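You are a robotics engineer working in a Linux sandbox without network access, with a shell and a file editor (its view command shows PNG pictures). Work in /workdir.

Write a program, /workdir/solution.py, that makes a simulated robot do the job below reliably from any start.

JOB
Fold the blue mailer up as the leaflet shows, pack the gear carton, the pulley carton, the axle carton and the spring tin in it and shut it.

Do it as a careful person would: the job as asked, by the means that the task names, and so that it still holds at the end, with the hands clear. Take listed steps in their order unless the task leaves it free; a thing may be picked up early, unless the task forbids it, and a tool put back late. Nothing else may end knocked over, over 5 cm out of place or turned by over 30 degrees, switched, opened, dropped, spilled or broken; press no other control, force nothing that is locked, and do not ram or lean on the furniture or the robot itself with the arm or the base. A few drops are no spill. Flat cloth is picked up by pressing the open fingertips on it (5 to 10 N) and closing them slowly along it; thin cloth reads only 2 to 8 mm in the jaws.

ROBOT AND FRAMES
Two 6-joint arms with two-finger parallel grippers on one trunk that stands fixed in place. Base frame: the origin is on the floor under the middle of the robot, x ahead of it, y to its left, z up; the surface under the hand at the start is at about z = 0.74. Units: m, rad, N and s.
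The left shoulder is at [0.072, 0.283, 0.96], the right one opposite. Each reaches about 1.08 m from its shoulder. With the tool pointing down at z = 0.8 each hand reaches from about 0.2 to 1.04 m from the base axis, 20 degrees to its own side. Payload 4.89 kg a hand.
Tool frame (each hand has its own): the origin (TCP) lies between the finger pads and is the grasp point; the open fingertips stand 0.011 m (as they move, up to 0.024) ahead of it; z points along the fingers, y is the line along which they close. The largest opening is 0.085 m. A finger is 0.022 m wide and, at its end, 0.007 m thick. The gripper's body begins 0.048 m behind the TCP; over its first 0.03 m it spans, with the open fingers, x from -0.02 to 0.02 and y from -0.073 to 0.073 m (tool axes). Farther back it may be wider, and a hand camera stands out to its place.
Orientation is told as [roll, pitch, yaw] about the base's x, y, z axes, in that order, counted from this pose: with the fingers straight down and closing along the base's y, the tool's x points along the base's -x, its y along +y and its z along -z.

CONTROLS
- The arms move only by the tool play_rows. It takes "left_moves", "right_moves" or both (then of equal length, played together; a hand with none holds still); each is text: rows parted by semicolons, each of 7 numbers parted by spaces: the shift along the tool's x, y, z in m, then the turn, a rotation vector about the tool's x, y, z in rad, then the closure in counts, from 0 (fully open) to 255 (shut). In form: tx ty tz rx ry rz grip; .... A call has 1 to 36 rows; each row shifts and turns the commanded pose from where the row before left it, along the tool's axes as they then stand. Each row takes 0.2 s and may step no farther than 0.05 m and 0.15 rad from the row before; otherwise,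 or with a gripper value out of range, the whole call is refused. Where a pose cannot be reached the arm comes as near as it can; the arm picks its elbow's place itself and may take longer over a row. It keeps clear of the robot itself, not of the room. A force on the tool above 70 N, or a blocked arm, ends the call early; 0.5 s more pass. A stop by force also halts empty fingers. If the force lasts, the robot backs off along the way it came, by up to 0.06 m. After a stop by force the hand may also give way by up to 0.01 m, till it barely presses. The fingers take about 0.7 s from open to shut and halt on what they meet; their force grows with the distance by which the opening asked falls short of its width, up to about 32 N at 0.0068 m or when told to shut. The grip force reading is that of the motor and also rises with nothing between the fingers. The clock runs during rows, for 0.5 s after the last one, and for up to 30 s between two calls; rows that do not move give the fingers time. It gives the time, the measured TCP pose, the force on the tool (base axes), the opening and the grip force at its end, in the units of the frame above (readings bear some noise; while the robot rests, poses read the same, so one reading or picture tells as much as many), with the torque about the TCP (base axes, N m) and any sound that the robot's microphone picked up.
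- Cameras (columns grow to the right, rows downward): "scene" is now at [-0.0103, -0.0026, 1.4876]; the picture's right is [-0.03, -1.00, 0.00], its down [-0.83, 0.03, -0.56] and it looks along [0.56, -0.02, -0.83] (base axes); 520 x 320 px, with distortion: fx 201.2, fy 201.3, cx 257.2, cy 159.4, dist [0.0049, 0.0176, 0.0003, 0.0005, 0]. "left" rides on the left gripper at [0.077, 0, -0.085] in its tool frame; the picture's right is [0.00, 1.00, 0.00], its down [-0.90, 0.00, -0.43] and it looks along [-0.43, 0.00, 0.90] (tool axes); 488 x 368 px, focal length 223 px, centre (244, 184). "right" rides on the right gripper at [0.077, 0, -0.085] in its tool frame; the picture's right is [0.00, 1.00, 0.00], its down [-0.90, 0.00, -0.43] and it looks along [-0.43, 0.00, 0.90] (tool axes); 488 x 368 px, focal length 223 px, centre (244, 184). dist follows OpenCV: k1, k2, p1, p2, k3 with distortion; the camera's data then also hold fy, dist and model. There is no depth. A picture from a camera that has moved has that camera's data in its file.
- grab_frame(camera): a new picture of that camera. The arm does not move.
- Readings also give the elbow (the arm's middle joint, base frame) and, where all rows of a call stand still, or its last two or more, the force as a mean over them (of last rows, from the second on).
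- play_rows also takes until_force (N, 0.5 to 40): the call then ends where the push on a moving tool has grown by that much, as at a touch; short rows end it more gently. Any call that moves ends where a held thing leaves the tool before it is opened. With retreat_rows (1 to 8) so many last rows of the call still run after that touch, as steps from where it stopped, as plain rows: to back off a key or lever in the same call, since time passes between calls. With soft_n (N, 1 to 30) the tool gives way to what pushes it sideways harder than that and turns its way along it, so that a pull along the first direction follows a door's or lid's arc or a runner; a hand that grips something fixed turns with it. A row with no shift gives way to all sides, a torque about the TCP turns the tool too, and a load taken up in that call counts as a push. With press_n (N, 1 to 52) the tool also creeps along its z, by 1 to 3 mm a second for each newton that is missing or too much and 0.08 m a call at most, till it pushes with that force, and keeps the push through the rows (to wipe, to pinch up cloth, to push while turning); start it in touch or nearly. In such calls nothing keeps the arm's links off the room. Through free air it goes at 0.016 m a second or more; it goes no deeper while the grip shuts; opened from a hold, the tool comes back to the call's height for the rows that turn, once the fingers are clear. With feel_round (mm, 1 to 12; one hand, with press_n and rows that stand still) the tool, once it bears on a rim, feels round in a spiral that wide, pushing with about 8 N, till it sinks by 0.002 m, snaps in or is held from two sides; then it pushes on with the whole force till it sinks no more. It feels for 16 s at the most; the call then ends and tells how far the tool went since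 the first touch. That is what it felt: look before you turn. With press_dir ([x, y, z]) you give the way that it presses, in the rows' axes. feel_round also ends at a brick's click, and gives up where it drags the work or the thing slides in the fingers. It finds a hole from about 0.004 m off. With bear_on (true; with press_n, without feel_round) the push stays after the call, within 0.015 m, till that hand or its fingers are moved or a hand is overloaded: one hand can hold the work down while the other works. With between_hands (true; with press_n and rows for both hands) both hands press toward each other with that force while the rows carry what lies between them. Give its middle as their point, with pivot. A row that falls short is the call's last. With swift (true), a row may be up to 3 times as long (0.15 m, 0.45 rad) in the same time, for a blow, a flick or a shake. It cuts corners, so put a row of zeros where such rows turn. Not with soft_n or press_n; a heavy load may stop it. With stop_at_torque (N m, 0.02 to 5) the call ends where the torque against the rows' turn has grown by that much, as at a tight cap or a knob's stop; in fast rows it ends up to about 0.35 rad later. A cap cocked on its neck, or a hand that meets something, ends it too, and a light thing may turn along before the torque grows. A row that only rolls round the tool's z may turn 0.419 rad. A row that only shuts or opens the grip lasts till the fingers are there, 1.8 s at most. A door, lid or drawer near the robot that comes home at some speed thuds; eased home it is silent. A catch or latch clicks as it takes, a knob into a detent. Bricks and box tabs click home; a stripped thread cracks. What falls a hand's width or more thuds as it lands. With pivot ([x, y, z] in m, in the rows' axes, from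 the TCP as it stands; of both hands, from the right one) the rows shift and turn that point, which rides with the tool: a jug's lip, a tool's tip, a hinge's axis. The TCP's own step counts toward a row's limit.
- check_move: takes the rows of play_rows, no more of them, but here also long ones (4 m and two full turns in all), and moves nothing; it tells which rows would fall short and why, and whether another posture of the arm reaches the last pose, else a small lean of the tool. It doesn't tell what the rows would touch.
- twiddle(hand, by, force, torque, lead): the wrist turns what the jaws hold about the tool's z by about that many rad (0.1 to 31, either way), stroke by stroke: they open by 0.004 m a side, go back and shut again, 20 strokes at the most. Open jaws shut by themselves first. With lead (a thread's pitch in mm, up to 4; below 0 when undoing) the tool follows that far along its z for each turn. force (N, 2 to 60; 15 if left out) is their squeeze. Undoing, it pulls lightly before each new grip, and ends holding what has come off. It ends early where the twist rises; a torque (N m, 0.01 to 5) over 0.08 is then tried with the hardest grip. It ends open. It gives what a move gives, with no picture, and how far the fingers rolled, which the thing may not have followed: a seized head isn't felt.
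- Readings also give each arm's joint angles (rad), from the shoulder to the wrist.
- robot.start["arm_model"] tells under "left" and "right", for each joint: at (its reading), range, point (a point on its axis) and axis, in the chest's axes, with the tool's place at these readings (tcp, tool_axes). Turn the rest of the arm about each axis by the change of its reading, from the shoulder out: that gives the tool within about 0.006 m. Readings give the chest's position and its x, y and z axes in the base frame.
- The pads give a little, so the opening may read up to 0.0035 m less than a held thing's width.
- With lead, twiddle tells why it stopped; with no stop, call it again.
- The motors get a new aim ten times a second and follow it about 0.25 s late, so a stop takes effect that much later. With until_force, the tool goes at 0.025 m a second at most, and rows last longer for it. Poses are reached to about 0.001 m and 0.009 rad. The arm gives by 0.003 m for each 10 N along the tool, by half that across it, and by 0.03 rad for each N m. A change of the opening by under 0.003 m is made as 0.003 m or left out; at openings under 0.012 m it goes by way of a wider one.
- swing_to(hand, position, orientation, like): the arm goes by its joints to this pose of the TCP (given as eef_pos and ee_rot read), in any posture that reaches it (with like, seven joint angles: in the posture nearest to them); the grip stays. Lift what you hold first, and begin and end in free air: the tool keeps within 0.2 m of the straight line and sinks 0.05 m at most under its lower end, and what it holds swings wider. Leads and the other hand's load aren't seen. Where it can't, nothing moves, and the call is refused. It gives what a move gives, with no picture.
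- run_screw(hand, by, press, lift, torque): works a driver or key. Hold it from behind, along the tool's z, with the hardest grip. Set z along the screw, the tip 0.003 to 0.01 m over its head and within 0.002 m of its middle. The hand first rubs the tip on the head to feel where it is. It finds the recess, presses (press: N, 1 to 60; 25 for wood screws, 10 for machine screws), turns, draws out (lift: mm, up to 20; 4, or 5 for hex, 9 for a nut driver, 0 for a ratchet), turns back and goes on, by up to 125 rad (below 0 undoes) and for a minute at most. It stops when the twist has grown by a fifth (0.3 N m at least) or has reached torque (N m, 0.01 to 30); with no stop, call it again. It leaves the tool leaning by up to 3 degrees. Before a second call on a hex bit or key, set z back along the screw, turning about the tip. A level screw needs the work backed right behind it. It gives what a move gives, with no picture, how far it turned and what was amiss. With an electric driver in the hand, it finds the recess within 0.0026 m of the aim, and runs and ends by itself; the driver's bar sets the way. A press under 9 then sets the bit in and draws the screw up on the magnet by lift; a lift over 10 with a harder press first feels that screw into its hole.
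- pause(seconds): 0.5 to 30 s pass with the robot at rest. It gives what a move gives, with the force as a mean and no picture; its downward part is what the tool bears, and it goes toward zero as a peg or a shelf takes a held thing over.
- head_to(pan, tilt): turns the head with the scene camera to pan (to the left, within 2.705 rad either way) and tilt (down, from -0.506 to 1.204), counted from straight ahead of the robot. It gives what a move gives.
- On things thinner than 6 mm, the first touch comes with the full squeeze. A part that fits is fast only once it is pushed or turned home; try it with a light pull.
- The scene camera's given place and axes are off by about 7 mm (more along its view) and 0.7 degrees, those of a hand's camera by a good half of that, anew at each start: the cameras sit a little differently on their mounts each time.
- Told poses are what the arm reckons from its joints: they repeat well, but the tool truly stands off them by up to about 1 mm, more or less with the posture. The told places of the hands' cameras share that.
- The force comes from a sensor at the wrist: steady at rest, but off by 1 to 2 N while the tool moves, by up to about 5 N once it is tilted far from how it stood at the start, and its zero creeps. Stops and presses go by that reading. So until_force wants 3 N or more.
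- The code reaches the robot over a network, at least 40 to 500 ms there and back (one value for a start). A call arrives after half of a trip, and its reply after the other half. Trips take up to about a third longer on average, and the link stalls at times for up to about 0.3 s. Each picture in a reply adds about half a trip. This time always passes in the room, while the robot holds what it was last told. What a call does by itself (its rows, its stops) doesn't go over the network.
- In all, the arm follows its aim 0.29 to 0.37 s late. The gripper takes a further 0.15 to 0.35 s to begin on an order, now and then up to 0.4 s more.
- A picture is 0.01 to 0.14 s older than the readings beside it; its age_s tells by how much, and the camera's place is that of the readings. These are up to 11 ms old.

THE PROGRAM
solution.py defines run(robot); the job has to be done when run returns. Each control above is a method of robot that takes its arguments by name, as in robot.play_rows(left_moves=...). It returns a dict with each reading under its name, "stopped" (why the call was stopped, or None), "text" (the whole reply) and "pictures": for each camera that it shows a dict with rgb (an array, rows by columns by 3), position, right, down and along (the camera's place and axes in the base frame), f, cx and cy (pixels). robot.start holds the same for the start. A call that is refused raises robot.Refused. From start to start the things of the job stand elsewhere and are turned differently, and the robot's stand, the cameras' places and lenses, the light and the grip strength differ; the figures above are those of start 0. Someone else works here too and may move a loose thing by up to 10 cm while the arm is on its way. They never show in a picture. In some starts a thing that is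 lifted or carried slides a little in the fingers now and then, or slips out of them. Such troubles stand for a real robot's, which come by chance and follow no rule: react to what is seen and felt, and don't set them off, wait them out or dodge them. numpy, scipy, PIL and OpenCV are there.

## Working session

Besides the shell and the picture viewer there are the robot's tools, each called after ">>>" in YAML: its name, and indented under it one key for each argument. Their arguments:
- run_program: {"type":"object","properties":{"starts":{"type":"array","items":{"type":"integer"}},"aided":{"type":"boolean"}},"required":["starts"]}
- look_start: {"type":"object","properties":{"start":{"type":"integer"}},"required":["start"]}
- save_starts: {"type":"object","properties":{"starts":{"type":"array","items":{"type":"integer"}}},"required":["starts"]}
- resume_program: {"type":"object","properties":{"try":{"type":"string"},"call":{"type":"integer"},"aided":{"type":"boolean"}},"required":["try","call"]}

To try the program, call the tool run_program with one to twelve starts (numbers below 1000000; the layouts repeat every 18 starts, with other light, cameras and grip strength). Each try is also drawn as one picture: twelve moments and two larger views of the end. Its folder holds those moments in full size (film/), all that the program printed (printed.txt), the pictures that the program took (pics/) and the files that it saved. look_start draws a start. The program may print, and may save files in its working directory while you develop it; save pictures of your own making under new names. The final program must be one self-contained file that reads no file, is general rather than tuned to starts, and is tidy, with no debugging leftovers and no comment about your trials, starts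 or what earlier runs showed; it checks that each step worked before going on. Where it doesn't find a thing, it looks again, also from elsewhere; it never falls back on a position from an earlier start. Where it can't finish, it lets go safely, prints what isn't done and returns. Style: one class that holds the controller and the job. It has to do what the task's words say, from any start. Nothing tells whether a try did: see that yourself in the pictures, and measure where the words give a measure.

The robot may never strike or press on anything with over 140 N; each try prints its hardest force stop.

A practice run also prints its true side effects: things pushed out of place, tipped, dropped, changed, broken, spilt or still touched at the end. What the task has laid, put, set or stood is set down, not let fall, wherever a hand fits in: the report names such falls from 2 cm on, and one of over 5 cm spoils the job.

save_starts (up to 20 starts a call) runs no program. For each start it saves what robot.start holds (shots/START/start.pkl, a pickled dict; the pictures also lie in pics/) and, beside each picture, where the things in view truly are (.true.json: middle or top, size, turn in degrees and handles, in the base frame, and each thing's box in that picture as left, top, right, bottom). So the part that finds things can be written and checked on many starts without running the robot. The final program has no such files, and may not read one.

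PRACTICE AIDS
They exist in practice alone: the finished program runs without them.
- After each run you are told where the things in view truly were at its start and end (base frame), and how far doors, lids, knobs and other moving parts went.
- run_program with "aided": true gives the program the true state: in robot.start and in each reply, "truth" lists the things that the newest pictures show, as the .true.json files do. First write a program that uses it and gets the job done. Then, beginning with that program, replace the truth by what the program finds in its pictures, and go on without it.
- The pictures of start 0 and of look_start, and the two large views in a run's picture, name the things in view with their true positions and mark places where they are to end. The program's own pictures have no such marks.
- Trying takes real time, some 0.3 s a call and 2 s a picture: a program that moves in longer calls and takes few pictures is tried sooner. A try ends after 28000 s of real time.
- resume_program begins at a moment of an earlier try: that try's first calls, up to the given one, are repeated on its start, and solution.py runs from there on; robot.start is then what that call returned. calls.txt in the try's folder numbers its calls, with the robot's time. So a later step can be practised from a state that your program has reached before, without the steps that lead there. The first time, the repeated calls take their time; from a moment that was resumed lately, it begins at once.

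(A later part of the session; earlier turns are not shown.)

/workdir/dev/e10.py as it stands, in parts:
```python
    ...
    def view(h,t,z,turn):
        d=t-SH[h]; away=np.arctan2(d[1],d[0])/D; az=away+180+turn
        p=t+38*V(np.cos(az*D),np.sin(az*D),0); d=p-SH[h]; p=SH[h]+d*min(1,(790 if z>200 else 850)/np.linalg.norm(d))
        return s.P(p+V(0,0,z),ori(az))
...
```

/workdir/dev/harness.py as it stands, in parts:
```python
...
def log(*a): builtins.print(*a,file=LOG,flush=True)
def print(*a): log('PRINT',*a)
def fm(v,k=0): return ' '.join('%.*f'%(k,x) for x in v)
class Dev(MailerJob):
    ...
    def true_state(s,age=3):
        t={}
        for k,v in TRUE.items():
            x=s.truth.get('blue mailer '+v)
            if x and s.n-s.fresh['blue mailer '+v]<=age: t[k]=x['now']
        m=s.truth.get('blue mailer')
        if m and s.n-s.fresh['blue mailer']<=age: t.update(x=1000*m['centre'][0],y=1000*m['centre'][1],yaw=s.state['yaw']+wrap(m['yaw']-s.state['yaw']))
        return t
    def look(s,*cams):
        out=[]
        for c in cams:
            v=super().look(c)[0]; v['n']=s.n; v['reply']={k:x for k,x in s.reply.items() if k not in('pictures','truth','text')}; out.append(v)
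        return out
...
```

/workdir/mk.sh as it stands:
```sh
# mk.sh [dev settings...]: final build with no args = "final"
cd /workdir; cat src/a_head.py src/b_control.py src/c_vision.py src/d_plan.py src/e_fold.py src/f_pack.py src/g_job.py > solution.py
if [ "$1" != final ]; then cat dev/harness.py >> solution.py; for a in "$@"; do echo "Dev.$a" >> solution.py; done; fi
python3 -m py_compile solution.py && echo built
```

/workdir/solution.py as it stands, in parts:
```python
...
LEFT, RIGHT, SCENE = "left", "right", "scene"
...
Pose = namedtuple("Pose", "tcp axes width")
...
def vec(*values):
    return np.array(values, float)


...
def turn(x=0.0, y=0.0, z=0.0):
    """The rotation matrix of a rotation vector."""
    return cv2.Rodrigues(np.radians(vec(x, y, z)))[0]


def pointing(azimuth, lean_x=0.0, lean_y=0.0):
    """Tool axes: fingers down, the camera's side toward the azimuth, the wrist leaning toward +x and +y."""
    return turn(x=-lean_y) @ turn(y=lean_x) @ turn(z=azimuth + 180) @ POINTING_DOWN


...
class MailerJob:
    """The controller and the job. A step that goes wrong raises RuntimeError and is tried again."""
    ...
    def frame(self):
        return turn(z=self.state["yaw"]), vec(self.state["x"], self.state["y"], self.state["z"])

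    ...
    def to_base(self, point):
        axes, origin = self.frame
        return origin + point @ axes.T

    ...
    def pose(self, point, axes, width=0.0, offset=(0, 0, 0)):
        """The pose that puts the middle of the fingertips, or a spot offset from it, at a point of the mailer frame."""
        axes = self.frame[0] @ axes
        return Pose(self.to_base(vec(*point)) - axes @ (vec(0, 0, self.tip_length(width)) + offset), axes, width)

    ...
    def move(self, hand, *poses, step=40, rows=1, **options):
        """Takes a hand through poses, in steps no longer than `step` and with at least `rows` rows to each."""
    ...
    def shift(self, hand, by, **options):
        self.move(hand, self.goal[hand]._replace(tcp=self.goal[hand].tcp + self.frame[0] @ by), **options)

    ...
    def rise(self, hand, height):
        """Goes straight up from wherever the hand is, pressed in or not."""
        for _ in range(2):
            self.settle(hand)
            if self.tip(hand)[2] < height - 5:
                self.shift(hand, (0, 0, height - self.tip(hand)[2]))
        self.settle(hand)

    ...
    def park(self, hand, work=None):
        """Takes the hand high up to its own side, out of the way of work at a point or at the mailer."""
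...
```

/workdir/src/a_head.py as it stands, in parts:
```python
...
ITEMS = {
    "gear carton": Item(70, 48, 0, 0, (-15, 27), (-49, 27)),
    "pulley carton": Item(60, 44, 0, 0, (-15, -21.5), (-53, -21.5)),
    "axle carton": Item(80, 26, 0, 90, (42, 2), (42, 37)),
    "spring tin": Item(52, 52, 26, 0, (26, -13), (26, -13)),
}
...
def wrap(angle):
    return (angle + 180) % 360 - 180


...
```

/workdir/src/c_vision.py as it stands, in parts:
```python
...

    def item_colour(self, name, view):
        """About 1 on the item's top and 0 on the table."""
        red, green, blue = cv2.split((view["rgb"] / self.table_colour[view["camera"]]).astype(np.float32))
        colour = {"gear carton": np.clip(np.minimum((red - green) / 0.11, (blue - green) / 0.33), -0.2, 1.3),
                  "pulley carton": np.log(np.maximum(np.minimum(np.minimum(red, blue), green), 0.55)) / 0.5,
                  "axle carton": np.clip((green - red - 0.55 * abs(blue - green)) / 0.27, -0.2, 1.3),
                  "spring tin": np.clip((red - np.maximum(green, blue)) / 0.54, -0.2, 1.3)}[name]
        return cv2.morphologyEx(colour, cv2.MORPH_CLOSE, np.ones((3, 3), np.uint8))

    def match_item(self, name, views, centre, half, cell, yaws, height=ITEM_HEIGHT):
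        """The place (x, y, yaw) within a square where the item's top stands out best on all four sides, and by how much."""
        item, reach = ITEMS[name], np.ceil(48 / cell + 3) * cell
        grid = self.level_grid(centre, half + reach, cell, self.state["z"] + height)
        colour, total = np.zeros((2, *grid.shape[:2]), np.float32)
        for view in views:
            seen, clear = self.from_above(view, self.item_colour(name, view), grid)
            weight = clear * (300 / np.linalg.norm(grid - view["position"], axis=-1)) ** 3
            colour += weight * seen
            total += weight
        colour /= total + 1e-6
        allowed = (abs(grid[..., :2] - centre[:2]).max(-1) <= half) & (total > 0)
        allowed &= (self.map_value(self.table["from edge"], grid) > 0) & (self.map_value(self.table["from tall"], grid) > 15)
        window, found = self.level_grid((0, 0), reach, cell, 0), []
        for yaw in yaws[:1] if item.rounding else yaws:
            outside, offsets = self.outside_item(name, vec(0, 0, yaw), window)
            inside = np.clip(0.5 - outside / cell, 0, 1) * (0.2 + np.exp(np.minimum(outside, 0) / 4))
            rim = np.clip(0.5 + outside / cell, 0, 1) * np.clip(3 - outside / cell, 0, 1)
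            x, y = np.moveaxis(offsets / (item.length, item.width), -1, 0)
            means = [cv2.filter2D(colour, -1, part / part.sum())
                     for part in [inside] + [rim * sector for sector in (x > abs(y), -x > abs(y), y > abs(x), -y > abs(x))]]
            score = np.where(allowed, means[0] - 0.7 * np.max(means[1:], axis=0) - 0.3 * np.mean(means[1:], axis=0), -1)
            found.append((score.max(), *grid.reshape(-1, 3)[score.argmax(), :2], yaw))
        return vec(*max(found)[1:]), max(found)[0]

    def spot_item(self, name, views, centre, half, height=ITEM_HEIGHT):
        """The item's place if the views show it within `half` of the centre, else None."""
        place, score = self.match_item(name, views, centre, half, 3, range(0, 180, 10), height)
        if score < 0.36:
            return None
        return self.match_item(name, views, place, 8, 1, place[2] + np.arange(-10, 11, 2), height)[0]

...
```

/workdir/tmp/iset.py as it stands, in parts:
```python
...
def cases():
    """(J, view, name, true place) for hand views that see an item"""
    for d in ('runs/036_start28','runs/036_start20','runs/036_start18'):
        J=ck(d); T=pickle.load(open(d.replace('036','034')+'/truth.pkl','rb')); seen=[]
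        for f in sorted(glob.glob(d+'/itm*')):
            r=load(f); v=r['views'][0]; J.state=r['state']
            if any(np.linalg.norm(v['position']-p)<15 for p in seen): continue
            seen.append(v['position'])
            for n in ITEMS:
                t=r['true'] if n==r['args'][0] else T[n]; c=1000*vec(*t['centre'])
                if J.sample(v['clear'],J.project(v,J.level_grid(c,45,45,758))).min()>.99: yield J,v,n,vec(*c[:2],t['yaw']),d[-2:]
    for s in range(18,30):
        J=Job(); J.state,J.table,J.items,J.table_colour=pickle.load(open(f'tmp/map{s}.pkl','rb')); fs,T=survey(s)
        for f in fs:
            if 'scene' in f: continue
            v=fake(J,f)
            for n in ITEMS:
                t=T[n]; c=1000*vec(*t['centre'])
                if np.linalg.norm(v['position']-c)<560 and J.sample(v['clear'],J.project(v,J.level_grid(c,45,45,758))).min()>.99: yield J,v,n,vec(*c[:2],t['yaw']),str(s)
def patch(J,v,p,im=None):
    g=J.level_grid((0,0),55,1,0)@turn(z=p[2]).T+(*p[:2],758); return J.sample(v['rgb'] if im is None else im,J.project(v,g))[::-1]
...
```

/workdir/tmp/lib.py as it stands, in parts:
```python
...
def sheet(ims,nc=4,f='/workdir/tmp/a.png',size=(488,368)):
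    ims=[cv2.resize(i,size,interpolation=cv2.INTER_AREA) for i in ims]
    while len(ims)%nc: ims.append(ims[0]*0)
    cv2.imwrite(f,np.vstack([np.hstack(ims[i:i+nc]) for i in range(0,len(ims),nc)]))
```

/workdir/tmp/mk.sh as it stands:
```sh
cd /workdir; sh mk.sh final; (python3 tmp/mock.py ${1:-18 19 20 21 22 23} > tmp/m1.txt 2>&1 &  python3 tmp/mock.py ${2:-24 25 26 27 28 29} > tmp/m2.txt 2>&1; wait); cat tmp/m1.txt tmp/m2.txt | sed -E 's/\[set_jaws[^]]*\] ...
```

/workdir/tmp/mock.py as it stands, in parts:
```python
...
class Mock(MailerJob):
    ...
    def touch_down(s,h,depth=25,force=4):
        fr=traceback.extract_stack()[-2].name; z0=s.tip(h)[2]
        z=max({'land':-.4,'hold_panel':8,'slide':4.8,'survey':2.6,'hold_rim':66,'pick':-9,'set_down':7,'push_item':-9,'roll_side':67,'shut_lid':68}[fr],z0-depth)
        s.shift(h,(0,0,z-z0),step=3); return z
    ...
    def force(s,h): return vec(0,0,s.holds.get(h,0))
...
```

View /workdir/tmp/a.png

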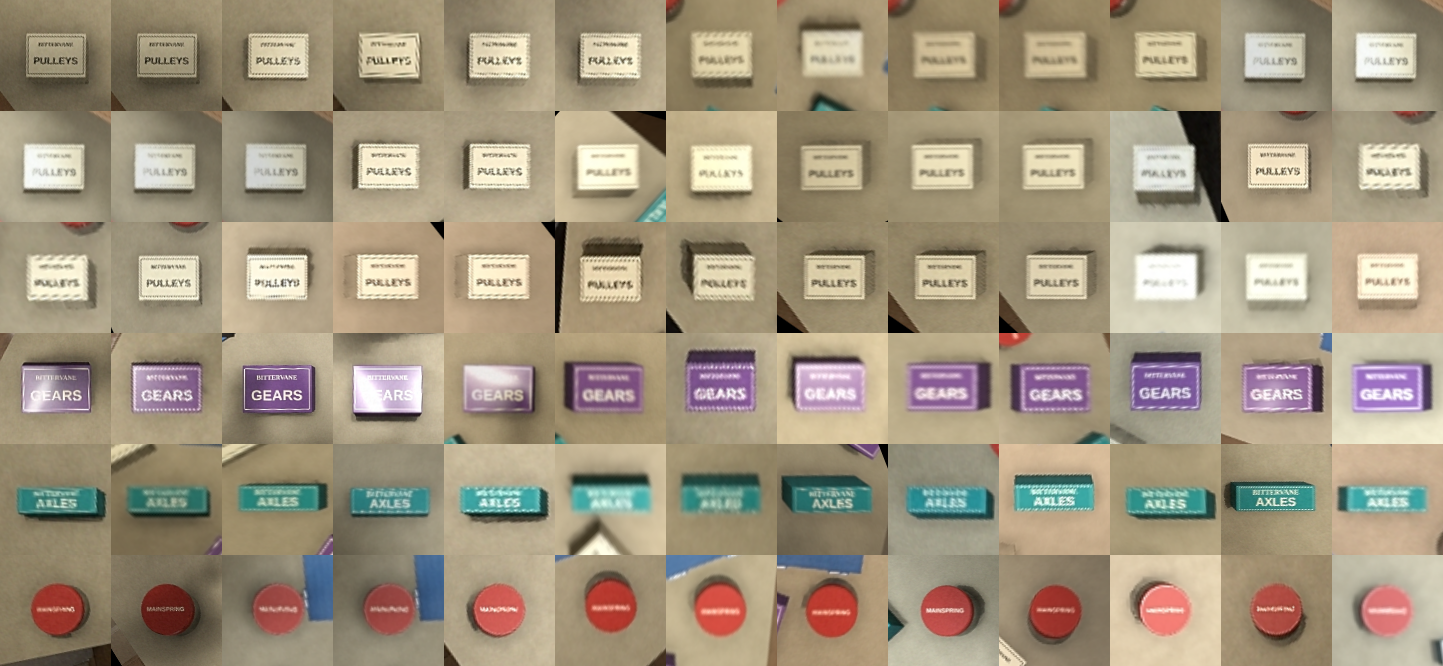

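```bash
cd /workdir; python3 - <<'E'
s=open('src/c_vision.py').read()
i=s.index('    def item_colour(self, name, view):'); j=s.index('    def match_item(')
s=s[:i]+'''    def item_colour(self, name, view):
        """About 1 on the item's top and 0 on the table; white print and glare count where they border on its colour."""
        red, green, blue = cv2.split((cv2.GaussianBlur(view["rgb"], (0, 0), 0.6) / self.table_colour[view["camera"]]).astype(np.float32))
        if name == "pulley carton":
            colour = np.log(np.maximum(np.minimum(np.minimum(red, blue), green), 0.4)) / 0.5
            return cv2.morphologyEx(colour, cv2.MORPH_CLOSE, np.ones((5, 5), np.uint8))
        colour = {"gear carton": np.minimum((red - green) / 0.11, (blue - green) / 0.33),
                  "axle carton": (green - red - 0.55 * abs(blue - green)) / 0.27,
                  "spring tin": (red - np.maximum(green, blue)) / 0.54}[name]
        pale = (blue > 1.12) & (blue > 1.08 * green) & (red > 0.75 * green)
        seeds = ndimage.binary_opening(colour > 0.6)
        glare = ndimage.binary_propagation(seeds, mask=pale | (colour > 0.4)) & pale
        return cv2.morphologyEx(np.clip(np.maximum(colour, 1.2 * glare - 0.2), -0.2, 1).astype(np.float32), cv2.MORPH_CLOSE, np.ones((3, 3), np.uint8))

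'''+s[j:]
open('src/c_vision.py','w').write(s)
E
cat > tmp/i4.py <<'E'
__name__='x'; exec(open('/workdir/tmp/iset.py').read())
R={n:[] for n in ITEMS}; bad=[]
for J,v,n,p,s in cases():
    q,sc=J.match_item(n,[v],p+(31,-22,0),130,3,range(0,180,10)); q=J.match_item(n,[v],q,8,1,q[2]+np.arange(-10,11,2))[0]
    e=np.linalg.norm((q-p)[:2]); a=0 if 'tin' in n else abs(wrap(2*(q-p)[2]))/2; R[n].append((sc,e,a))
    if sc<.4 or e>5 or a>4: print(s,n,'%.2f %.1f %.0f d%.0f'%(sc,e,a,np.linalg.norm(v['position']-(*p[:2],758)))); bad+=[np.uint8(patch(J,v,p))[...,::-1],cv2.cvtColor(np.uint8(np.clip(patch(J,v,p,J.item_colour(n,v))*120+80,0,255)),cv2.COLOR_GRAY2BGR)]
for n,r in R.items(): print(n,len(r),np.percentile(r,[0,10,50,90,100],axis=0).T.ravel())
sheet(bad[:48],12,size=(111,111))
E
python3 tmp/i4.py
```

```text
28 gear carton 0.11 15.6 87 d394
28 axle carton 0.51 4.1 12 d485
20 axle carton 0.54 2.2 11 d451
18 axle carton 0.48 3.6 10 d502
18 axle carton 0.51 2.2 8 d490
19 axle carton 0.45 5.7 11 d552
20 axle carton 0.51 2.2 5 d480
20 axle carton 0.49 4.2 11 d506
20 gear carton 0.60 2.2 6 d451
20 axle carton 0.46 5.0 13 d517
21 axle carton 0.49 5.1 5 d498
21 axle carton 0.55 5.4 3 d487
22 gear carton 0.60 1.4 12 d467
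22 axle carton 0.42 4.5 11 d534
23 axle carton 0.47 4.1 14 d513
23 axle carton 0.48 4.1 14 d328
23 axle carton 0.49 3.2 12 d517
24 axle carton 0.59 4.5 8 d500
24 axle carton 0.54 3.6 6 d491
25 gear carton 0.61 0.0 5 d526
26 pulley carton 0.39 1.4 1 d442
26 axle carton 0.50 5.7 13 d475
27 axle carton 0.50 5.0 6 d527
27 axle carton 0.51 4.0 10 d516
29 pulley carton 0.30 1.0 1 d486
29 axle carton 0.41 2.2 10 d506
29 axle carton 0.47 2.0 10 d495
gear carton 26 [ 0.11  0.48  0.6   0.77  0.8   0.    1.    1.41  3.38 15.56  0.    0.    1.    5.5  87.  ]
pulley carton 30 [0.3  0.41 0.53 0.68 0.75 1.   1.   1.41 2.3  3.   0.   0.   1.   1.   2.  ]
axle carton 41 [ 0.41  0.47  0.54  0.64  0.69  0.    1.41  3.16  5.    5.66  0.    0.    4.   12.   14.  ]
spring tin 33 [0.43 0.49 0.62 0.72 0.75 0.   0.2  1.41 3.13 4.12 0.   0.   0.   0.   0.  ]
```

View /workdir/tmp/a.png

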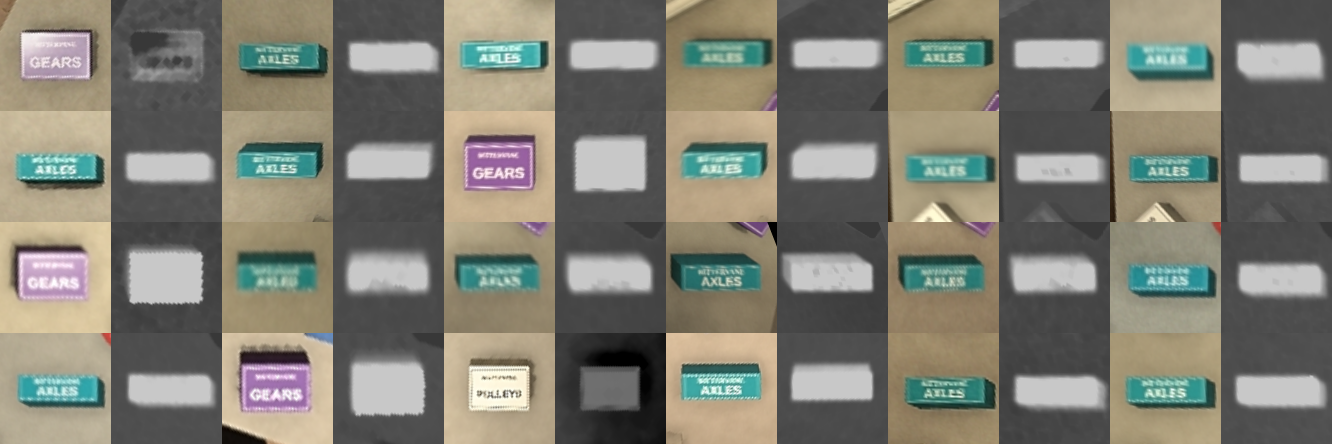

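```bash
cd /workdir; cat > tmp/i5.py <<'E'
__name__='x'; exec(open('/workdir/tmp/iset.py').read())
R={n:[] for n in ITEMS}
for J,v,n,p,s in cases():
    P=patch(J,v,p); t=J.table_colour[v['camera']]; it=ITEMS[n]; a,b=int(it.length*.35),int(it.width*.35)
    top=np.median(P[55-b:55+b,55-a:55+a].reshape(-1,3),axis=0)/t; ring=np.median(np.vstack([P[0],P[-1],P[:,0],P[:,-1]]),axis=0)/t
    R[n].append([*top,*ring/ring[1],ring[1]])
for n,r in R.items():
    r=np.array(r); print(n); k=np.argsort(r[:,1]); print(r[k[[0,len(k)//4,len(k)//2,-4,-3,-2,-1]]])
E
python3 tmp/i5.py
```

```text
gear carton
[[0.61 0.45 0.89 1.   1.   0.99 0.86]
 [0.69 0.59 0.93 1.   1.   0.96 0.79]
 [0.84 0.73 1.13 1.   1.   0.99 0.95]
 [1.17 1.13 1.59 0.99 1.   1.   1.18]
 [1.13 1.14 1.5  0.99 1.   1.01 0.91]
 [1.17 1.17 1.54 1.   1.   1.   0.88]
 [1.23 1.22 1.63 1.   1.   1.01 1.01]]
pulley carton
[[0.98 1.   1.02 1.01 1.   0.97 0.8 ]
 [1.17 1.22 1.31 1.04 1.   1.   0.79]
 [1.26 1.3  1.35 1.   1.   0.99 0.89]
 [1.42 1.45 1.51 1.01 1.   0.98 0.97]
 [1.44 1.48 1.51 1.01 1.   0.98 0.97]
 [1.37 1.49 1.57 0.99 1.   0.99 1.07]
 [1.49 1.53 1.58 1.01 1.   0.98 1.02]]
axle carton
[[0.39 0.7  0.81 1.02 1.   0.95 0.74]
 [0.56 0.93 1.06 1.01 1.   0.96 0.83]
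 [0.56 0.99 1.15 1.   1.   1.   0.97]
 [0.97 1.21 1.4  1.   1.   1.   0.92]
 [1.02 1.27 1.48 0.99 1.   1.01 0.86]
 [1.22 1.42 1.67 1.   1.   1.   0.93]
 [1.25 1.51 1.85 0.99 1.   1.01 1.15]]
spring tin
[[0.47 0.16 0.15 1.02 1.   0.96 0.6 ]
 [0.99 0.35 0.34 1.   1.   0.98 0.87]
 [0.95 0.4  0.42 1.   1.   0.99 0.85]
 [1.02 0.51 0.56 1.   1.   0.99 0.92]
 [1.07 0.6  0.67 1.   1.   1.01 0.94]
 [1.1  0.63 0.7  1.   1.   1.01 1.01]
 [1.34 0.65 0.7  1.13 1.   1.35 0.89]]
```

```bash
cd /workdir; python3 - <<'E'
s=open('src/c_vision.py').read()
s=s.replace('np.minimum((red - green) / 0.11, (blue - green) / 0.33)','np.minimum((red - 0.93 * green) / 0.16, (blue - 1.08 * green) / 0.27)')
s=s.replace('-0.2, 1).astype(np.float32), cv2.MORPH_CLOSE','-0.2, 1.2).astype(np.float32), cv2.MORPH_CLOSE')
s=s.replace('''            score = np.where(allowed, means[0] - 0.7 * np.max(means[1:], axis=0) - 0.3 * np.mean(means[1:], axis=0), -1)
''','''            around = np.mean(means[1:], axis=0)
            if cell > 1:
                around = 0.3 * around + 0.7 * np.max(means[1:], axis=0)
            score = np.where(allowed, means[0] - around, -1)
''')
s=s.replace('self.state["z"] + height)\n        colour, total','self.state["z"] + height - 2)\n        colour, total')
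s=s.replace('place[2] + np.arange(-10, 11, 2), height)[0]','place[2] + np.arange(-16, 17, 2), height)[0]')
open('src/c_vision.py','w').write(s)
E
sed -i 's/np.arange(-10,11,2)/np.arange(-16,17,2)/' tmp/i4.py; python3 tmp/i4.py; cat tmp/i2.py
```

```text
20 spring tin 0.39 2.0 0 d226
19 axle carton 0.56 5.0 17 d552
22 gear carton 0.55 5.4 0 d532
22 gear carton 0.57 5.1 0 d548
23 axle carton 0.58 4.0 16 d513
23 gear carton 0.63 5.4 1 d490
29 pulley carton 0.31 1.0 1 d486
gear carton 26 [0.55 0.59 0.71 0.9  0.99 0.   0.5  2.   5.05 5.39 0.   0.   1.   1.   1.  ]
pulley carton 30 [0.31 0.41 0.55 0.66 0.69 1.   1.   1.   2.24 3.16 0.   0.   1.   1.   1.  ]
axle carton 41 [ 0.5   0.56  0.62  0.71  0.78  0.    1.    1.41  3.16  5.    0.    0.    1.    2.   17.  ]
spring tin 33 [0.39 0.49 0.62 0.79 0.84 0.   1.   1.41 2.24 3.16 0.   0.   0.   0.   0.  ]
exec(open('/workdir/tmp/lib.py').read())
for s in range(18,30):
    fs,T=survey(s); J=Job(); J.state=pickle.load(open(f'tmp/cal{s}.pkl','rb')); vs=[fake(J,f) for f in fs]; t0=time.time()
    J.map_table(vs); t1=time.time(); J.find_items(vs); o=''
    for n in ITEMS:
        if n not in J.items: o+=' | MISSING'; continue
        p=J.items[n]; sc=J.match_item(n,vs,p,12,3,range(0,180,10))[1]
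        keep=J.table['from edge']; J.table['from edge']=np.where(J.outside_item(n,p,J.table['grid'])[0]<35,0,keep); g=J.table['grid']; s2=J.match_item(n,vs,g[150,150],560,3,range(0,180,10))[1]; J.table['from edge']=keep
        o+=' | %.2f/%.2f %s'%(sc,s2,vec(p[0]-1000*T[n]['centre'][0],p[1]-1000*T[n]['centre'][1],wrap(2*(p[2]-T[n]['yaw']))/2*(n[0]!='s')).round(0))
    print(s,o,'%.1f %.1f'%(t1-t0,time.time()-t1))
    pickle.dump((J.state,J.table,J.items,J.table_colour),open(f'tmp/map{s}.pkl','wb'))
```

```bash
cd /workdir; python3 tmp/i2.py; grep -n -A18 "=== 15" runs/036_start28/log.txt | cut -c1-120; grep -E "^(===|TRK|PLAN|PRINT|   !)" runs/036_start20/log.txt | head -75 | grep -E "PLAN|BAD|PRINT|!|wing|tuck" | cut -c1-200
```

```text
18  | 0.67/0.12 [-1.  0. -1.] | 0.60/0.31 [1. 0. 0.] | 0.61/0.16 [ 1. -1.  0.] | 0.60/0.29 [1. 0. 0.] 0.4 6.7
19  | 0.61/0.10 [-0. -0.  1.] | 0.52/0.39 [-0. -1. -1.] | 0.72/0.27 [-0. -2. -1.] | 0.58/0.24 [ 1. -1.  0.] 0.3 6.2
20  | 0.71/0.08 [0. 0. 0.] | 0.59/0.35 [1. 0. 0.] | 0.65/0.17 [ 0. -1. -1.] | 0.69/0.24 [ 1. -1. -0.] 0.3 6.6
21  | 0.67/0.09 [ 6. -2.  0.] | 0.42/0.34 [ 0. -2.  1.] | 0.56/0.18 [-1. -2. -1.] | 0.70/0.20 [-1. -1. -0.] 0.3 6.9
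22  | 0.62/0.09 [2. 5. 0.] | 0.61/0.58 [1. 2. 1.] | 0.70/0.20 [-0.  1.  1.] | 0.82/0.16 [-0.  1. -0.] 0.3 6.8
23  | 0.70/0.09 [-2.  4.  1.] | 0.42/0.30 [0. 1. 0.] | 0.59/0.15 [-1.  2.  0.] | 0.80/0.28 [-1.  1. -0.] 0.3 6.4
24  | 0.68/0.07 [-0. -0.  0.] | 0.62/0.37 [ 1. -0.  1.] | 0.57/0.18 [ 2. -0.  0.] | 0.70/0.28 [ 2. -0. -0.] 0.3 7.0
25  | 0.73/0.08 [-1.  2.  1.] | 0.60/0.34 [-0. -1.  1.] | 0.61/0.15 [-0. -1. -1.] | 0.64/0.14 [ 1. -1.  0.] 0.3 7.0
26  | 0.71/0.08 [-0.  2. -1.] | 0.57/0.31 [-0. -0. -1.] | 0.68/0.16 [-1. -1.  1.] | 0.68/0.14 [-0. -0. -0.] 0.3 7.4
27  | 0.71/0.11 [-3.  1.  1.] | 0.60/0.37 [-2. -0.  1.] | 0.56/0.16 [-2. -0.  2.] | 0.65/0.36 [-1. -0.  0.] 0.3 7.0
28  | 0.60/0.11 [ 0. -0.  1.] | 0.60/0.31 [-1. -1.  0.] | 0.71/0.17 [ 0. -0.  0.] | 0.67/0.34 [ 0. -2. -0.] 0.4 7.0
29  | 0.68/0.09 [-2.  1.  1.] | 0.44/0.29 [-1.  1. -1.] | 0.60/0.18 [-1.  0.  0.] | 0.57/0.29 [-1. -1.  0.] 0.4 7.2
336:=== 15 folding the right wing  call 388 sim 894 real 1788 cpu 71 mem 197
337-#389 fold_wing R 225.1 49.4 219.0 e 0.1 -0.6 -0.9 F -1 -1 -1 w60 o -0 -0 29 
338-#390 fold_wing R 131.9 122.6 128.1 e 0.0 -0.9 -1.1 F -4 -1 -4 w60 o 2 -1 29 
339-#391 fold_wing R 98.5 53.6 136.1 e 2.0 0.3 0.0 F 1 1 -2 w62 o 0 -2 28 
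340-#392 fold_wing R 91.3 51.6 135.9 e 3.7 0.2 -0.4 F 5 1 -2 w52 o -1 -1 29 
341-#393 fold_wing R 83.3 53.6 136.7 e 4.7 0.4 0.7 F 7 1 -1 w46 o -3 1 29 
342-#394 fold_wing R 76.9 55.6 136.5 e 4.8 -0.3 0.8 F 9 -1 0 w40 o -4 3 29 
343-#395 fold_wing R 71.2 57.6 136.8 e 4.5 -0.6 1.0 F 9 -1 0 w36 o -6 5 29 
344-#396 fold_wing R 69.0 59.3 137.1 e 6.4 -1.3 1.8 F 11 -2 3 w32 o -8 7 28 
345-#397 fold_wing R 67.0 61.6 138.1 e 7.3 -1.8 3.1 F 12 -4 6 w27 o -8 7 28 
346-#399 fold_wing R 99.6 60.4 134.3 e -0.3 0.1 -0.9 F -4 1 -3 w62 o -5 -4 29 
347-#400 fold_wing R 224.7 20.0 218.3 e -0.1 0.0 -1.7 F -1 -0 -1 w62 o -5 -4 29 
348-#401 perch R 169.1 -71.0 198.6 e -0.8 -1.0 -1.2 F -0 0 -1 w84 o -4 -3 29 
349-TRK #404 0.1s sh0.39 @ 568 -168 -57 err 0.8 -0.6 0.4 front=90 back=91(-4) lid=3(-5) lfe=88? lbe=90? low=90 lr=92 liw
350-#405 fold_wing R 225.7 50.7 220.0 e 0.7 0.6 0.1 F -2 -0 -1 w60 o -3 -2 30 
351-#406 fold_wing R 140.1 88.0 133.9 e 0.8 -0.3 -0.2 F -3 -0 -4 w62 o -2 -2 29 
352-#407 fold_wing R 97.4 48.3 135.0 e 1.3 0.4 0.5 F -1 0 -5 w60 o -3 -3 29 
353-#408 fold_wing R 88.3 47.1 134.9 e 1.1 1.1 0.3 F -2 0 -4 w50 o -2 -2 29 
354-#409 fold_wing R 79.5 48.3 135.1 e 1.2 0.3 0.5 F -1 -1 -3 w43 o -2 -1 28 
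PLAN walls 7 394 -171 -87 -> 464 -171 -87 3.6s
PLAN walls 7 394 -171 -87 -> 464 -171 -87 3.9s
PLAN walls 3 437 -160 -88 -> 467 -170 -88 4.0s
PLAN walls 1 456 -162 -88 -> 466 -172 -88 4.0s
PLAN walls 2 460 -165 -88 -> 470 -185 -83 3.7s
PLAN walls 0 464 -175 -86 -> 464 -175 -86 0.0s
PLAN right ears 0 469 -173 -86 -> 469 -173 -86 0.0s
PLAN left side 0 468 -174 -86 -> 468 -174 -86 0.0s
   ! heard: click, click
PLAN right side 0 471 -174 -86 -> 471 -174 -86 0.0s
   ! heard: click, click
=== 15 folding the right wing  call 312 sim 614 real 1368 cpu 33 mem 196
PLAN lid flaps 0 475 -171 -85 -> 475 -171 -85 0.0s
=== 17 folding the left wing  call 346 sim 675 real 1508 cpu 34 mem 196
=== 18 creasing the tuck flap  call 362 sim 718 real 1609 cpu 34 mem 196
TRK #373 0.1s sh0.36 @ 477 -173 -86 err 0.4 -0.4 -0.8 front=90 back=89 lid=-32? tuck=54? lfe=90 lbe=90? low=90 lr=92 liw=87 lw=89? rfe=90 rbe=92? row=90 rr=94(-2) riw=86 rw=91? 
TRK #379 0.2s sh0.46 @ 478 -173 -85 err 1.9 0.4 -0.2 front=90 back=90? lid=-32? tuck=54? lfe=90 lbe=90? low=90 lr=92 liw=87 lw=88 rfe=90 rbe=92? row=90 rr=94(-2) riw=86 rw=92 
PLAN shutting 8 478 -173 -85 -> 428 -93 -120 1.8s
TRK #389 0.2s sh0.34 @ 435 -122 -102 err -2.2 2.9 -4.1 front=90 back=89 lid=-28(-3) tuck=50(+4) lfe=89? lbe=90? low=90 lr=92 liw=87 lw=87(+2) rfe=91? rbe=92? row=87? rr=94(-2) riw=87? rw=91 BAD yaw
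PLAN shutting 4 435 -122 -98 -> 435 -92 -118 1.7s
TRK #400 0.2s sh0.54 @ 437 -107 -102 err 2.1 2.1 0.1 front=90 back=89 lid=-28(-4) tuck=50(+4) lfe=89? lbe=90? low=90 lr=92 liw=87 lw=87 rfe=91? rbe=92? row=87? rr=94(-2) riw=87? rw=91 
PLAN shutting 3 437 -107 -102 -> 437 -87 -117 1.9s
TRK #411 0.2s sh0.48 @ 436 -98 -104 err 2.9 1.2 -0.1 front=90 back=89 lid=-28(-3) tuck=50(+4) lfe=89? lbe=90? low=90 lr=92 liw=87 lw=87 rfe=91? rbe=92? row=86? rr=94(-2) riw=87? rw=91 
PLAN shutting 2 436 -98 -104 -> 446 -88 -114 2.0s
TRK #421 0.2s sh0.47 @ 440 -95 -105 err 3.7 1.3 0.2 front=90 back=89(+2) lid=-28(-3) tuck=50(+4) lfe=89? lbe=90? low=90 lr=92 liw=87 lw=87 rfe=91? rbe=92? row=86? rr=94(-2) riw=87? rw=91 BAD x
PLAN shutting 2 436 -95 -105 -> 446 -85 -115 1.7s
TRK #431 0.2s sh0.48 @ 443 -91 -106 err 3.3 1.5 -0.9 front=90(-2) back=89(+2) lid=-28(-3) tuck=50(+4) lfe=89? lbe=90? low=90 lr=92 liw=87 lw=87 rfe=91? rbe=92? row=86? rr=94(-2) riw=87? rw=91 BAD x
```

```bash
cd /workdir; tail -12 runs/034_start18/solution.py | cut -c1-220; for s in 18 20 23 25 27; do echo $s; tail -8 runs/034_start$s/log.txt | cut -c1-130 | sed -E "s/\('.*\) \{\}//"; done
```

```text
    s.down(L); s.down(R)
    if st%2: s.free(L,100)
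    hs=[R] if st%2 else [L,R]
    for h in hs: s.shift(h,(0,0,-3))
    rel={h:(s.toM(s.cmd[h][0]),s.MR.T@s.cmd[h][1]) for h in hs}
    x0,y0,a0=*m['centre'][:2],m['yaw']; P={h:[] for h in hs}
    for f in np.linspace(0,1,12)[1:]:
        s.setM(x0-0.02*f,y0-0.02*f,a0-15*f)
        for h in hs: P[h].append((s.M(rel[h][0]),s.MR@rel[h][1],0))
    s.play(P); s.rep(R); s.rep(L); s.look('scene',R,tag='slid')
    for h in hs: s.free(h,100)
    s.look('scene',R,tag='slidfree')
18
#30 l -139.6 0.5 5.5 e 0.5 0.5 2.6 F -0.0 -2.1 7.2 w85 o -1 0 1
#31 r 138.9 0.6 5.5 e -1.1 0.6 2.6 F -1.2 -0.6 6.2 w86 o 0 -2 7
#32 r 138.9 1.7 5.4 e -1.1 1.6 2.5 F -1.5 2.5 3.9 w86 o -0 -4 7
#32 l -140.1 0.4 5.1 e -0.0 0.5 2.2 F -0.3 -4.1 6.8 w86 o -1 2 4
LOOK #34 slid  @-5 9 1 y-92 t0
#35 l -140.1 -0.3 103.3 e -0.1 -0.8 -1.6 F 1.1 -1.6 0.5 w85 o -1 1 4
#36 r 139.1 0.2 103.6 e 0.2 -1.1 -1.7 F -0.0 -0.5 -0.4 w85 o 1 -1 0
LOOK #38 slidfree  @-5 8 2 y-92 t0
20
#31 r 138.9 -0.2 4.9 e -1.1 -0.2 2.0 F -0.5 -0.2 6.6 w86 o 0 -0 7
   ! right hand out of reach, approached as far as the arm can: row 11 (row 11: the arm would m
#32 r 136.5 4.7 4.8 e 0.0 0.0 0.0 F -0.7 1.9 8.1 w86 o -2 -3 7
#32 l -140.6 -0.5 5.0 e 0.0 0.0 0.0 F -1.9 -3.0 7.3 w86 o -1 2 8
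LOOK #34 slid  @-7 7 1 y-97 t0
#35 l -140.0 -0.8 102.4 e 0.5 -0.4 -2.2 F 0.1 0.3 -0.2 w84 o -1 2 8
#36 r 137.1 4.6 102.0 e 0.6 0.1 -2.4 F 0.5 -0.1 -1.1 w84 o 0 0 -0
LOOK #38 slidfree  @-7 7 2 y-97 t0
23
#29* r 139.6 0.8 5.3 e -0.4 0.8 0.0 F 1.0 -0.2 0.8 w85 o 0 1 0
#30 l -139.6 -0.6 105.3 e -0.5 -0.2 -0.2 F -0.2 1.0 -0.8 w85 o 1 -0 0
#31 r 139.5 0.9 5.1 e -0.5 0.9 2.7 F -0.6 -1.4 5.4 w86 o 0 1 -1
#32 r 139.0 1.4 4.7 e -1.0 1.3 2.3 F 1.1 2.6 5.9 w86 o -0 1 -1
#32 l -145.7 -10.6 105.5 e 0.0 0.0 0.2 F -0.2 0.9 -0.7 w85 o 1 3 6
LOOK #34 slid  @-3 9 1 y-65 t0
#35 r 139.2 1.0 102.2 e 0.2 -0.4 -2.4 F 0.9 0.4 -0.3 w85 o -0 1 -1
LOOK #37 slidfree  @-3 8 2 y-65 t0
25
#29* r 139.6 0.3 5.4 e -0.5 0.3 0.0 F -1.0 -0.2 2.0 w85 o 1 0 0
#30 l -140.2 0.2 105.1 e -0.2 -0.1 -0.2 F 0.9 0.4 -0.3 w85 o -1 -1 1
#31 r 139.5 0.4 4.9 e -0.6 0.4 2.5 F -2.1 -1.3 8.5 w86 o 1 0 -0
#32 r 138.8 1.1 4.5 e -1.2 1.1 2.1 F -2.1 0.7 8.2 w86 o 1 0 -0
#32 l -158.8 -20.2 105.2 e 0.1 0.1 0.1 F 0.8 0.5 -0.5 w85 o -2 1 8
LOOK #34 slid  @-4 3 1 y-97 t0
#35 r 139.5 -0.2 102.3 e 0.6 -1.2 -2.0 F -1.1 -0.1 -0.2 w85 o 1 0 -0
LOOK #37 slidfree  @-4 3 2 y-97 t0
27
#29* r 140.2 0.0 4.7 e 0.2 0.0 0.0 F 0.1 -0.4 1.8 w85 o -0 -1 2
#30 l -140.2 0.1 105.2 e -0.1 -0.3 0.2 F -0.9 -0.5 -0.3 w85 o 0 -1 1
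#31 r 140.1 0.1 4.4 e 0.1 0.1 2.7 F -0.9 -1.9 7.6 w85 o -1 -1 -0
#32 r 140.4 2.2 4.4 e 0.3 2.2 2.6 F -1.1 2.2 6.3 w86 o -1 -1 -0
#32 l -151.6 -12.9 105.1 e 0.0 0.1 -0.1 F -0.7 -0.9 -0.2 w85 o -1 2 6
LOOK #34 slid  @-4 9 2 y-76 t0
#35 r 140.8 0.2 102.4 e 0.5 -1.9 -1.9 F 0.3 -0.7 -0.3 w85 o -0 -1 -1
LOOK #37 slidfree  @-4 9 2 y-76 t0
```

```bash
cd /workdir
cat > dev/x_slide.py <<'E'

def run(robot):
    J=Dev(robot); J.look(SCENE); st=int(os.getcwd().split('start')[-1]); MailerJob.play
    Dev.play=MailerJob.play
    def true():
        J.look(SCENE,RIGHT); t=J.true_state(); J.state.update({k:t[k] for k in('x','y','yaw')})
    true(); J.park(LEFT)
    V={28:[((0,0),85,0,0,3.5,2),((0,0),85,0,0,10,2),((0,0),85,0,0,10,1),((140,0),85,0,0,3.5,2),((140,0),85,0,0,10,2),((140,0),85,0,0,10,1),((140,0),85,0,0,10,6),((140,0),85,0,0,1.5,2)],
       10:[((140,0),85,30,0,3.5,2),((140,0),85,30,0,10,2),((175,0),85,0,0,5,2),((175,0),85,15,0,10,2),((140,0),50,0,0,10,2),((140,-40),85,0,15,6,2),((140,0),0,0,0,6,2),((0,272),85,0,0,6,2)]}[st]
    for k,(spot,w,lx,ly,depth,rows) in enumerate(V):
      for mode in 'tr':
        sg=1 if k%2 else -1
        axes=pointing(0 if spot[0] else -90,lx,ly); p=vec(*spot,0)
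        J.move(RIGHT,J.pose(p+(0,0,80),axes,w),J.pose(p+(0,0,32),axes,w)); z=J.touch_down(RIGHT,35); J.shift(RIGHT,(0,0,-depth)); f0=J.force(RIGHT)
        g=J.goal[RIGHT]; c=J.to_base(p); s0=dict(J.state); A=J.frame[0]; c0=c
        d,a=(vec(0,-50*sg,0),0) if mode=='t' else (vec(0,0,0),20*sg)
        J.move(RIGHT,*[Pose(c+A@d*f+turn(z=a*f)@(g.tcp-c),turn(z=a*f)@g.axes,w) for f in(.2,.4,.6,.8,1)],rows=rows); f1=J.force(RIGHT)
        J.rise(RIGHT,120); true()
        log('V',spot,w,lx,ly,depth,rows,mode,'z%.0f'%z,'N%.0f'%f0[2],'F',fm(f1,1),'moved',fm((J.to_base(p)-c0)[:2]@A[:2,:2]*-sg),'turned %.0f'%((J.state['yaw']-s0['yaw'])*sg))
E
sh mk.sh; cat dev/x_slide.py >> solution.py
```

```text
built
```

>>> run_program:
  starts: [28,10]
  aided: true

```text
start 28: the program ran to its end; ended at 219 s after 126 calls; force stops 0; side effects: none; picture: runs/037_start28/film.png
truly, at the start (base frame, m): blue mailer middle [0.585, -0.127, 0.741], turned -53.0 degrees; gear carton middle [0.314, -0.01, 0.749], turned 73.0 degrees; blue mailer inside top [0.589, -0.124, 0.743], turned -53.0 degrees; pulley carton middle [0.357, 0.105, 0.749], turned -82.0 degrees; axle carton middle [0.559, 0.129, 0.748], turned -146.0 degrees; spring tin middle [0.44, 0.225, 0.749], turned -146.0 degrees; blue mailer right front ear middle [0.593, -0.288, 0.741], turned to -0.0 degrees (shut 90.0, open 0.0); blue mailer front wall middle [0.512, -0.183, 0.741], turned to 0.0 degrees (shut 90.0, open 0.0); blue mailer right outer wall middle [0.671, -0.238, 0.741], turned to 0.0 degrees (shut 90.0, open 0.0); blue mailer right wall top middle [0.692, -0.266, 0.741], turned to 0.0 degrees (shut 90.0, open 0.0); blue mailer right inner wall middle [0.713, -0.293, 0.741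], turned to 0.0 degrees (shut 90.0, open 0.0); blue mailer right back ear middle [0.739, -0.176, 0.741], turned to 0.0 degrees (shut 90.0, open 0.0); blue mailer left front ear middle [0.432, -0.077, 0.741], turned to -0.0 degrees (shut 90.0, open 0.0); blue mailer back wall middle [0.659, -0.07, 0.741], turned to -0.0 degrees (shut 90.0, open 0.0); blue mailer left outer wall middle [0.5, -0.016, 0.741], turned to 0.0 degrees (shut 90.0, open 0.0); leaflet middle [0.887, 0.172, 0.873], turned -45.0 degrees
truly, at the end (base frame, m): blue mailer middle [0.589, -0.129, 0.741], turned -53.0 degrees; gear carton middle [0.314, -0.01, 0.749], turned 73.0 degrees; blue mailer inside top [0.592, -0.127, 0.743], turned -53.0 degrees; pulley carton middle [0.357, 0.105, 0.749], turned -82.0 degrees; axle carton middle [0.559, 0.129, 0.748], turned -146.0 degrees; spring tin middle [0.44, 0.225, 0.749], turned -146.0 degrees; blue mailer right outer wall middle [0.672, -0.241, 0.741], turned to -0.0 degrees (shut 90.0, open 0.0); blue mailer right wall top middle [0.693, -0.269, 0.742], turned to 0.8 degrees (shut 90.0, open 0.0); blue mailer right inner wall middle [0.714, -0.297, 0.742], turned to -0.0 degrees (shut 90.0, open 0.0); blue mailer right front ear middle [0.594, -0.29, 0.742], turned to 0.4 degrees (shut 90.0, open 0.0); blue mailer right back ear middle [0.741, -0.18, 0.742], turned to 0.4 degrees (shut 90.0, open 0.0); blue mailer front wall middle [0.514, -0.184, 0.742], turned to 0.3 degrees (shut 90.0, open 0.0); blue mailer back wall middle [0.664, -0.073, 0.741], turned to -0.0 degrees (shut 90.0, open 0.0); blue mailer right lid wing middle [0.809, -0.115, 0.742], turned to 0.1 degrees (shut 90.0, open 0.0); red magnet middle [0.784, -0.438, 0.759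], turned -45.0 degrees; blue mailer lid middle [0.737, -0.019, 0.741], turned to 0.0 degrees (shut 90.0, open 0.0)
truly, parts that move: blue mailer right front ear turns from 90 (shut) to 0 (open) degrees: -0 at the start, -0 to 0.4 on the way, 0.4 at the end; blue mailer front wall turns from 90 (shut) to 0 (open) degrees: 0 at the start, 0 to 0.3 on the way, 0.3 at the end; blue mailer right outer wall turns from 90 (shut) to 0 (open) degrees: 0 at the start, -0.1 to 0.1 on the way, -0 at the end; blue mailer right wall top turns from 90 (shut) to 0 (open) degrees: 0 at the start, 0 to 1.4 on the way, 0.8 at the end; blue mailer right inner wall turns from 90 (shut) to 0 (open) degrees: 0 at the start, -0.1 to 0 on the way, -0 at the end; blue mailer right back ear turns from 90 (shut) to 0 (open) degrees: 0 at the start, 0 to 0.4 on the way, 0.4 at the end; blue mailer left front ear turns from 90 (shut) to 0 (open) degrees: -0 at the start, -0 to 0.4 on the way, 0.4 at the end; blue mailer back wall turns from 90 (shut) to 0 (open) degrees: -0 at the start, -0 to 0.1 on the way, -0 at the end

start 10: the program ran to its end; ended at 191 s after 126 calls; force stops 0; side effects: none; picture: runs/037_start10/film.png
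truly, at the start (base frame, m): blue mailer middle [0.585, -0.127, 0.741], turned -53.0 degrees; gear carton middle [0.314, -0.01, 0.749], turned 73.0 degrees; blue mailer inside top [0.589, -0.124, 0.743], turned -53.0 degrees; pulley carton middle [0.357, 0.105, 0.749], turned -82.0 degrees; axle carton middle [0.559, 0.129, 0.748], turned -146.0 degrees; spring tin middle [0.44, 0.225, 0.749], turned -146.0 degrees; blue mailer front wall middle [0.512, -0.183, 0.741], turned to 0.0 degrees (shut 90.0, open 0.0); blue mailer right front ear middle [0.593, -0.288, 0.741], turned to -0.0 degrees (shut 90.0, open 0.0); blue mailer left front ear middle [0.432, -0.077, 0.741], turned to -0.0 degrees (shut 90.0, open 0.0); blue mailer right outer wall middle [0.671, -0.238, 0.741], turned to 0.0 degrees (shut 90.0, open 0.0); blue mailer left outer wall middle [0.5, -0.016, 0.741], turned to 0.0 degrees (shut 90.0, open 0.0); blue mailer back wall middle [0.659, -0.07, 0.741], turned to -0.0 degrees (shut 90.0, open 0.0); blue mailer left lid wing middle [0.66, 0.081, 0.741], turned to 0.0 degrees (shut 90.0, open 0.0); blue mailer right wall top middle [0.692, -0.266, 0.741], turned to 0.0 degrees (shut 90.0, open 0.0); blue mailer left wall top middle [0.479, 0.012, 0.741], turned to 0.0 degrees (shut 90.0, open 0.0); blue mailer left back ear middle [0.578, 0.034, 0.741], turned to 0.0 degrees (shut 90.0, open 0.0)
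truly, at the end (base frame, m): blue mailer middle [0.553, -0.168, 0.742], turned -45.0 degrees; gear carton middle [0.314, -0.01, 0.749], turned 73.0 degrees; blue mailer inside top [0.556, -0.166, 0.743], turned -45.0 degrees; pulley carton middle [0.357, 0.105, 0.749], turned -82.0 degrees; axle carton middle [0.559, 0.129, 0.748], turned -146.0 degrees; spring tin middle [0.44, 0.225, 0.749], turned -146.0 degrees; blue mailer tuck flap middle [0.744, 0.026, 0.741], turned to -0.0 degrees (shut 90.0, open 0.0); blue mailer lid middle [0.683, -0.037, 0.742], turned to 0.0 degrees (shut 90.0, open 0.0); blue mailer left lid wing middle [0.597, 0.048, 0.742], turned to 0.1 degrees (shut 90.0, open 0.0); blue mailer right lid wing middle [0.769, -0.121, 0.742], turned to 0.3 degrees (shut 90.0, open 0.0); leaflet middle [0.888, 0.175, 0.873], turned -45.0 degrees; blue mailer back wall middle [0.619, -0.102, 0.742], turned to -0.0 degrees (shut 90.0, open 0.0); blue mailer left back ear middle [0.523, -0.01, 0.742], turned to 0.0 degrees (shut 90.0, open 0.0); blue mailer right back ear middle [0.712, -0.196, 0.742], turned to 0.1 degrees (shut 90.0, open 0.0); blue mailer left outer wall middle [0.453, -0.07, 0.742], turned to 0.0 degrees (shut 90.0, open 0.0); blue mailer right outer wall middle [0.653, -0.267, 0.742], turned to 0.1 degrees (shut 90.0, open 0.0)
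truly, parts that move: blue mailer front wall turns from 90 (shut) to 0 (open) degrees: 0 at the start, 0 to 0.1 on the way, 0.1 at the end; blue mailer right front ear turns from 90 (shut) to 0 (open) degrees: -0 at the start, -0 to 0.1 on the way, 0.1 at the end; blue mailer left front ear turns from 90 (shut) to 0 (open) degrees: -0 at the start, -0 to -0 on the way, -0 at the end; blue mailer right outer wall turns from 90 (shut) to 0 (open) degrees: 0 at the start, -0.1 to 0.1 on the way, 0.1 at the end; blue mailer left outer wall turns from 90 (shut) to 0 (open) degrees: 0 at the start, 0 to 0 on the way, 0 at the end; blue mailer back wall turns from 90 (shut) to 0 (open) degrees: -0 at the start, -0 to -0 on the way, -0 at the end; blue mailer left lid wing turns from 90 (shut) to 0 (open) degrees: 0 at the start, 0 to 0.1 on the way, 0.1 at the end; blue mailer right wall top turns from 90 (shut) to 0 (open) degrees: 0 at the start, -0.6 to 1.3 on the way, 0.9 at the end
```

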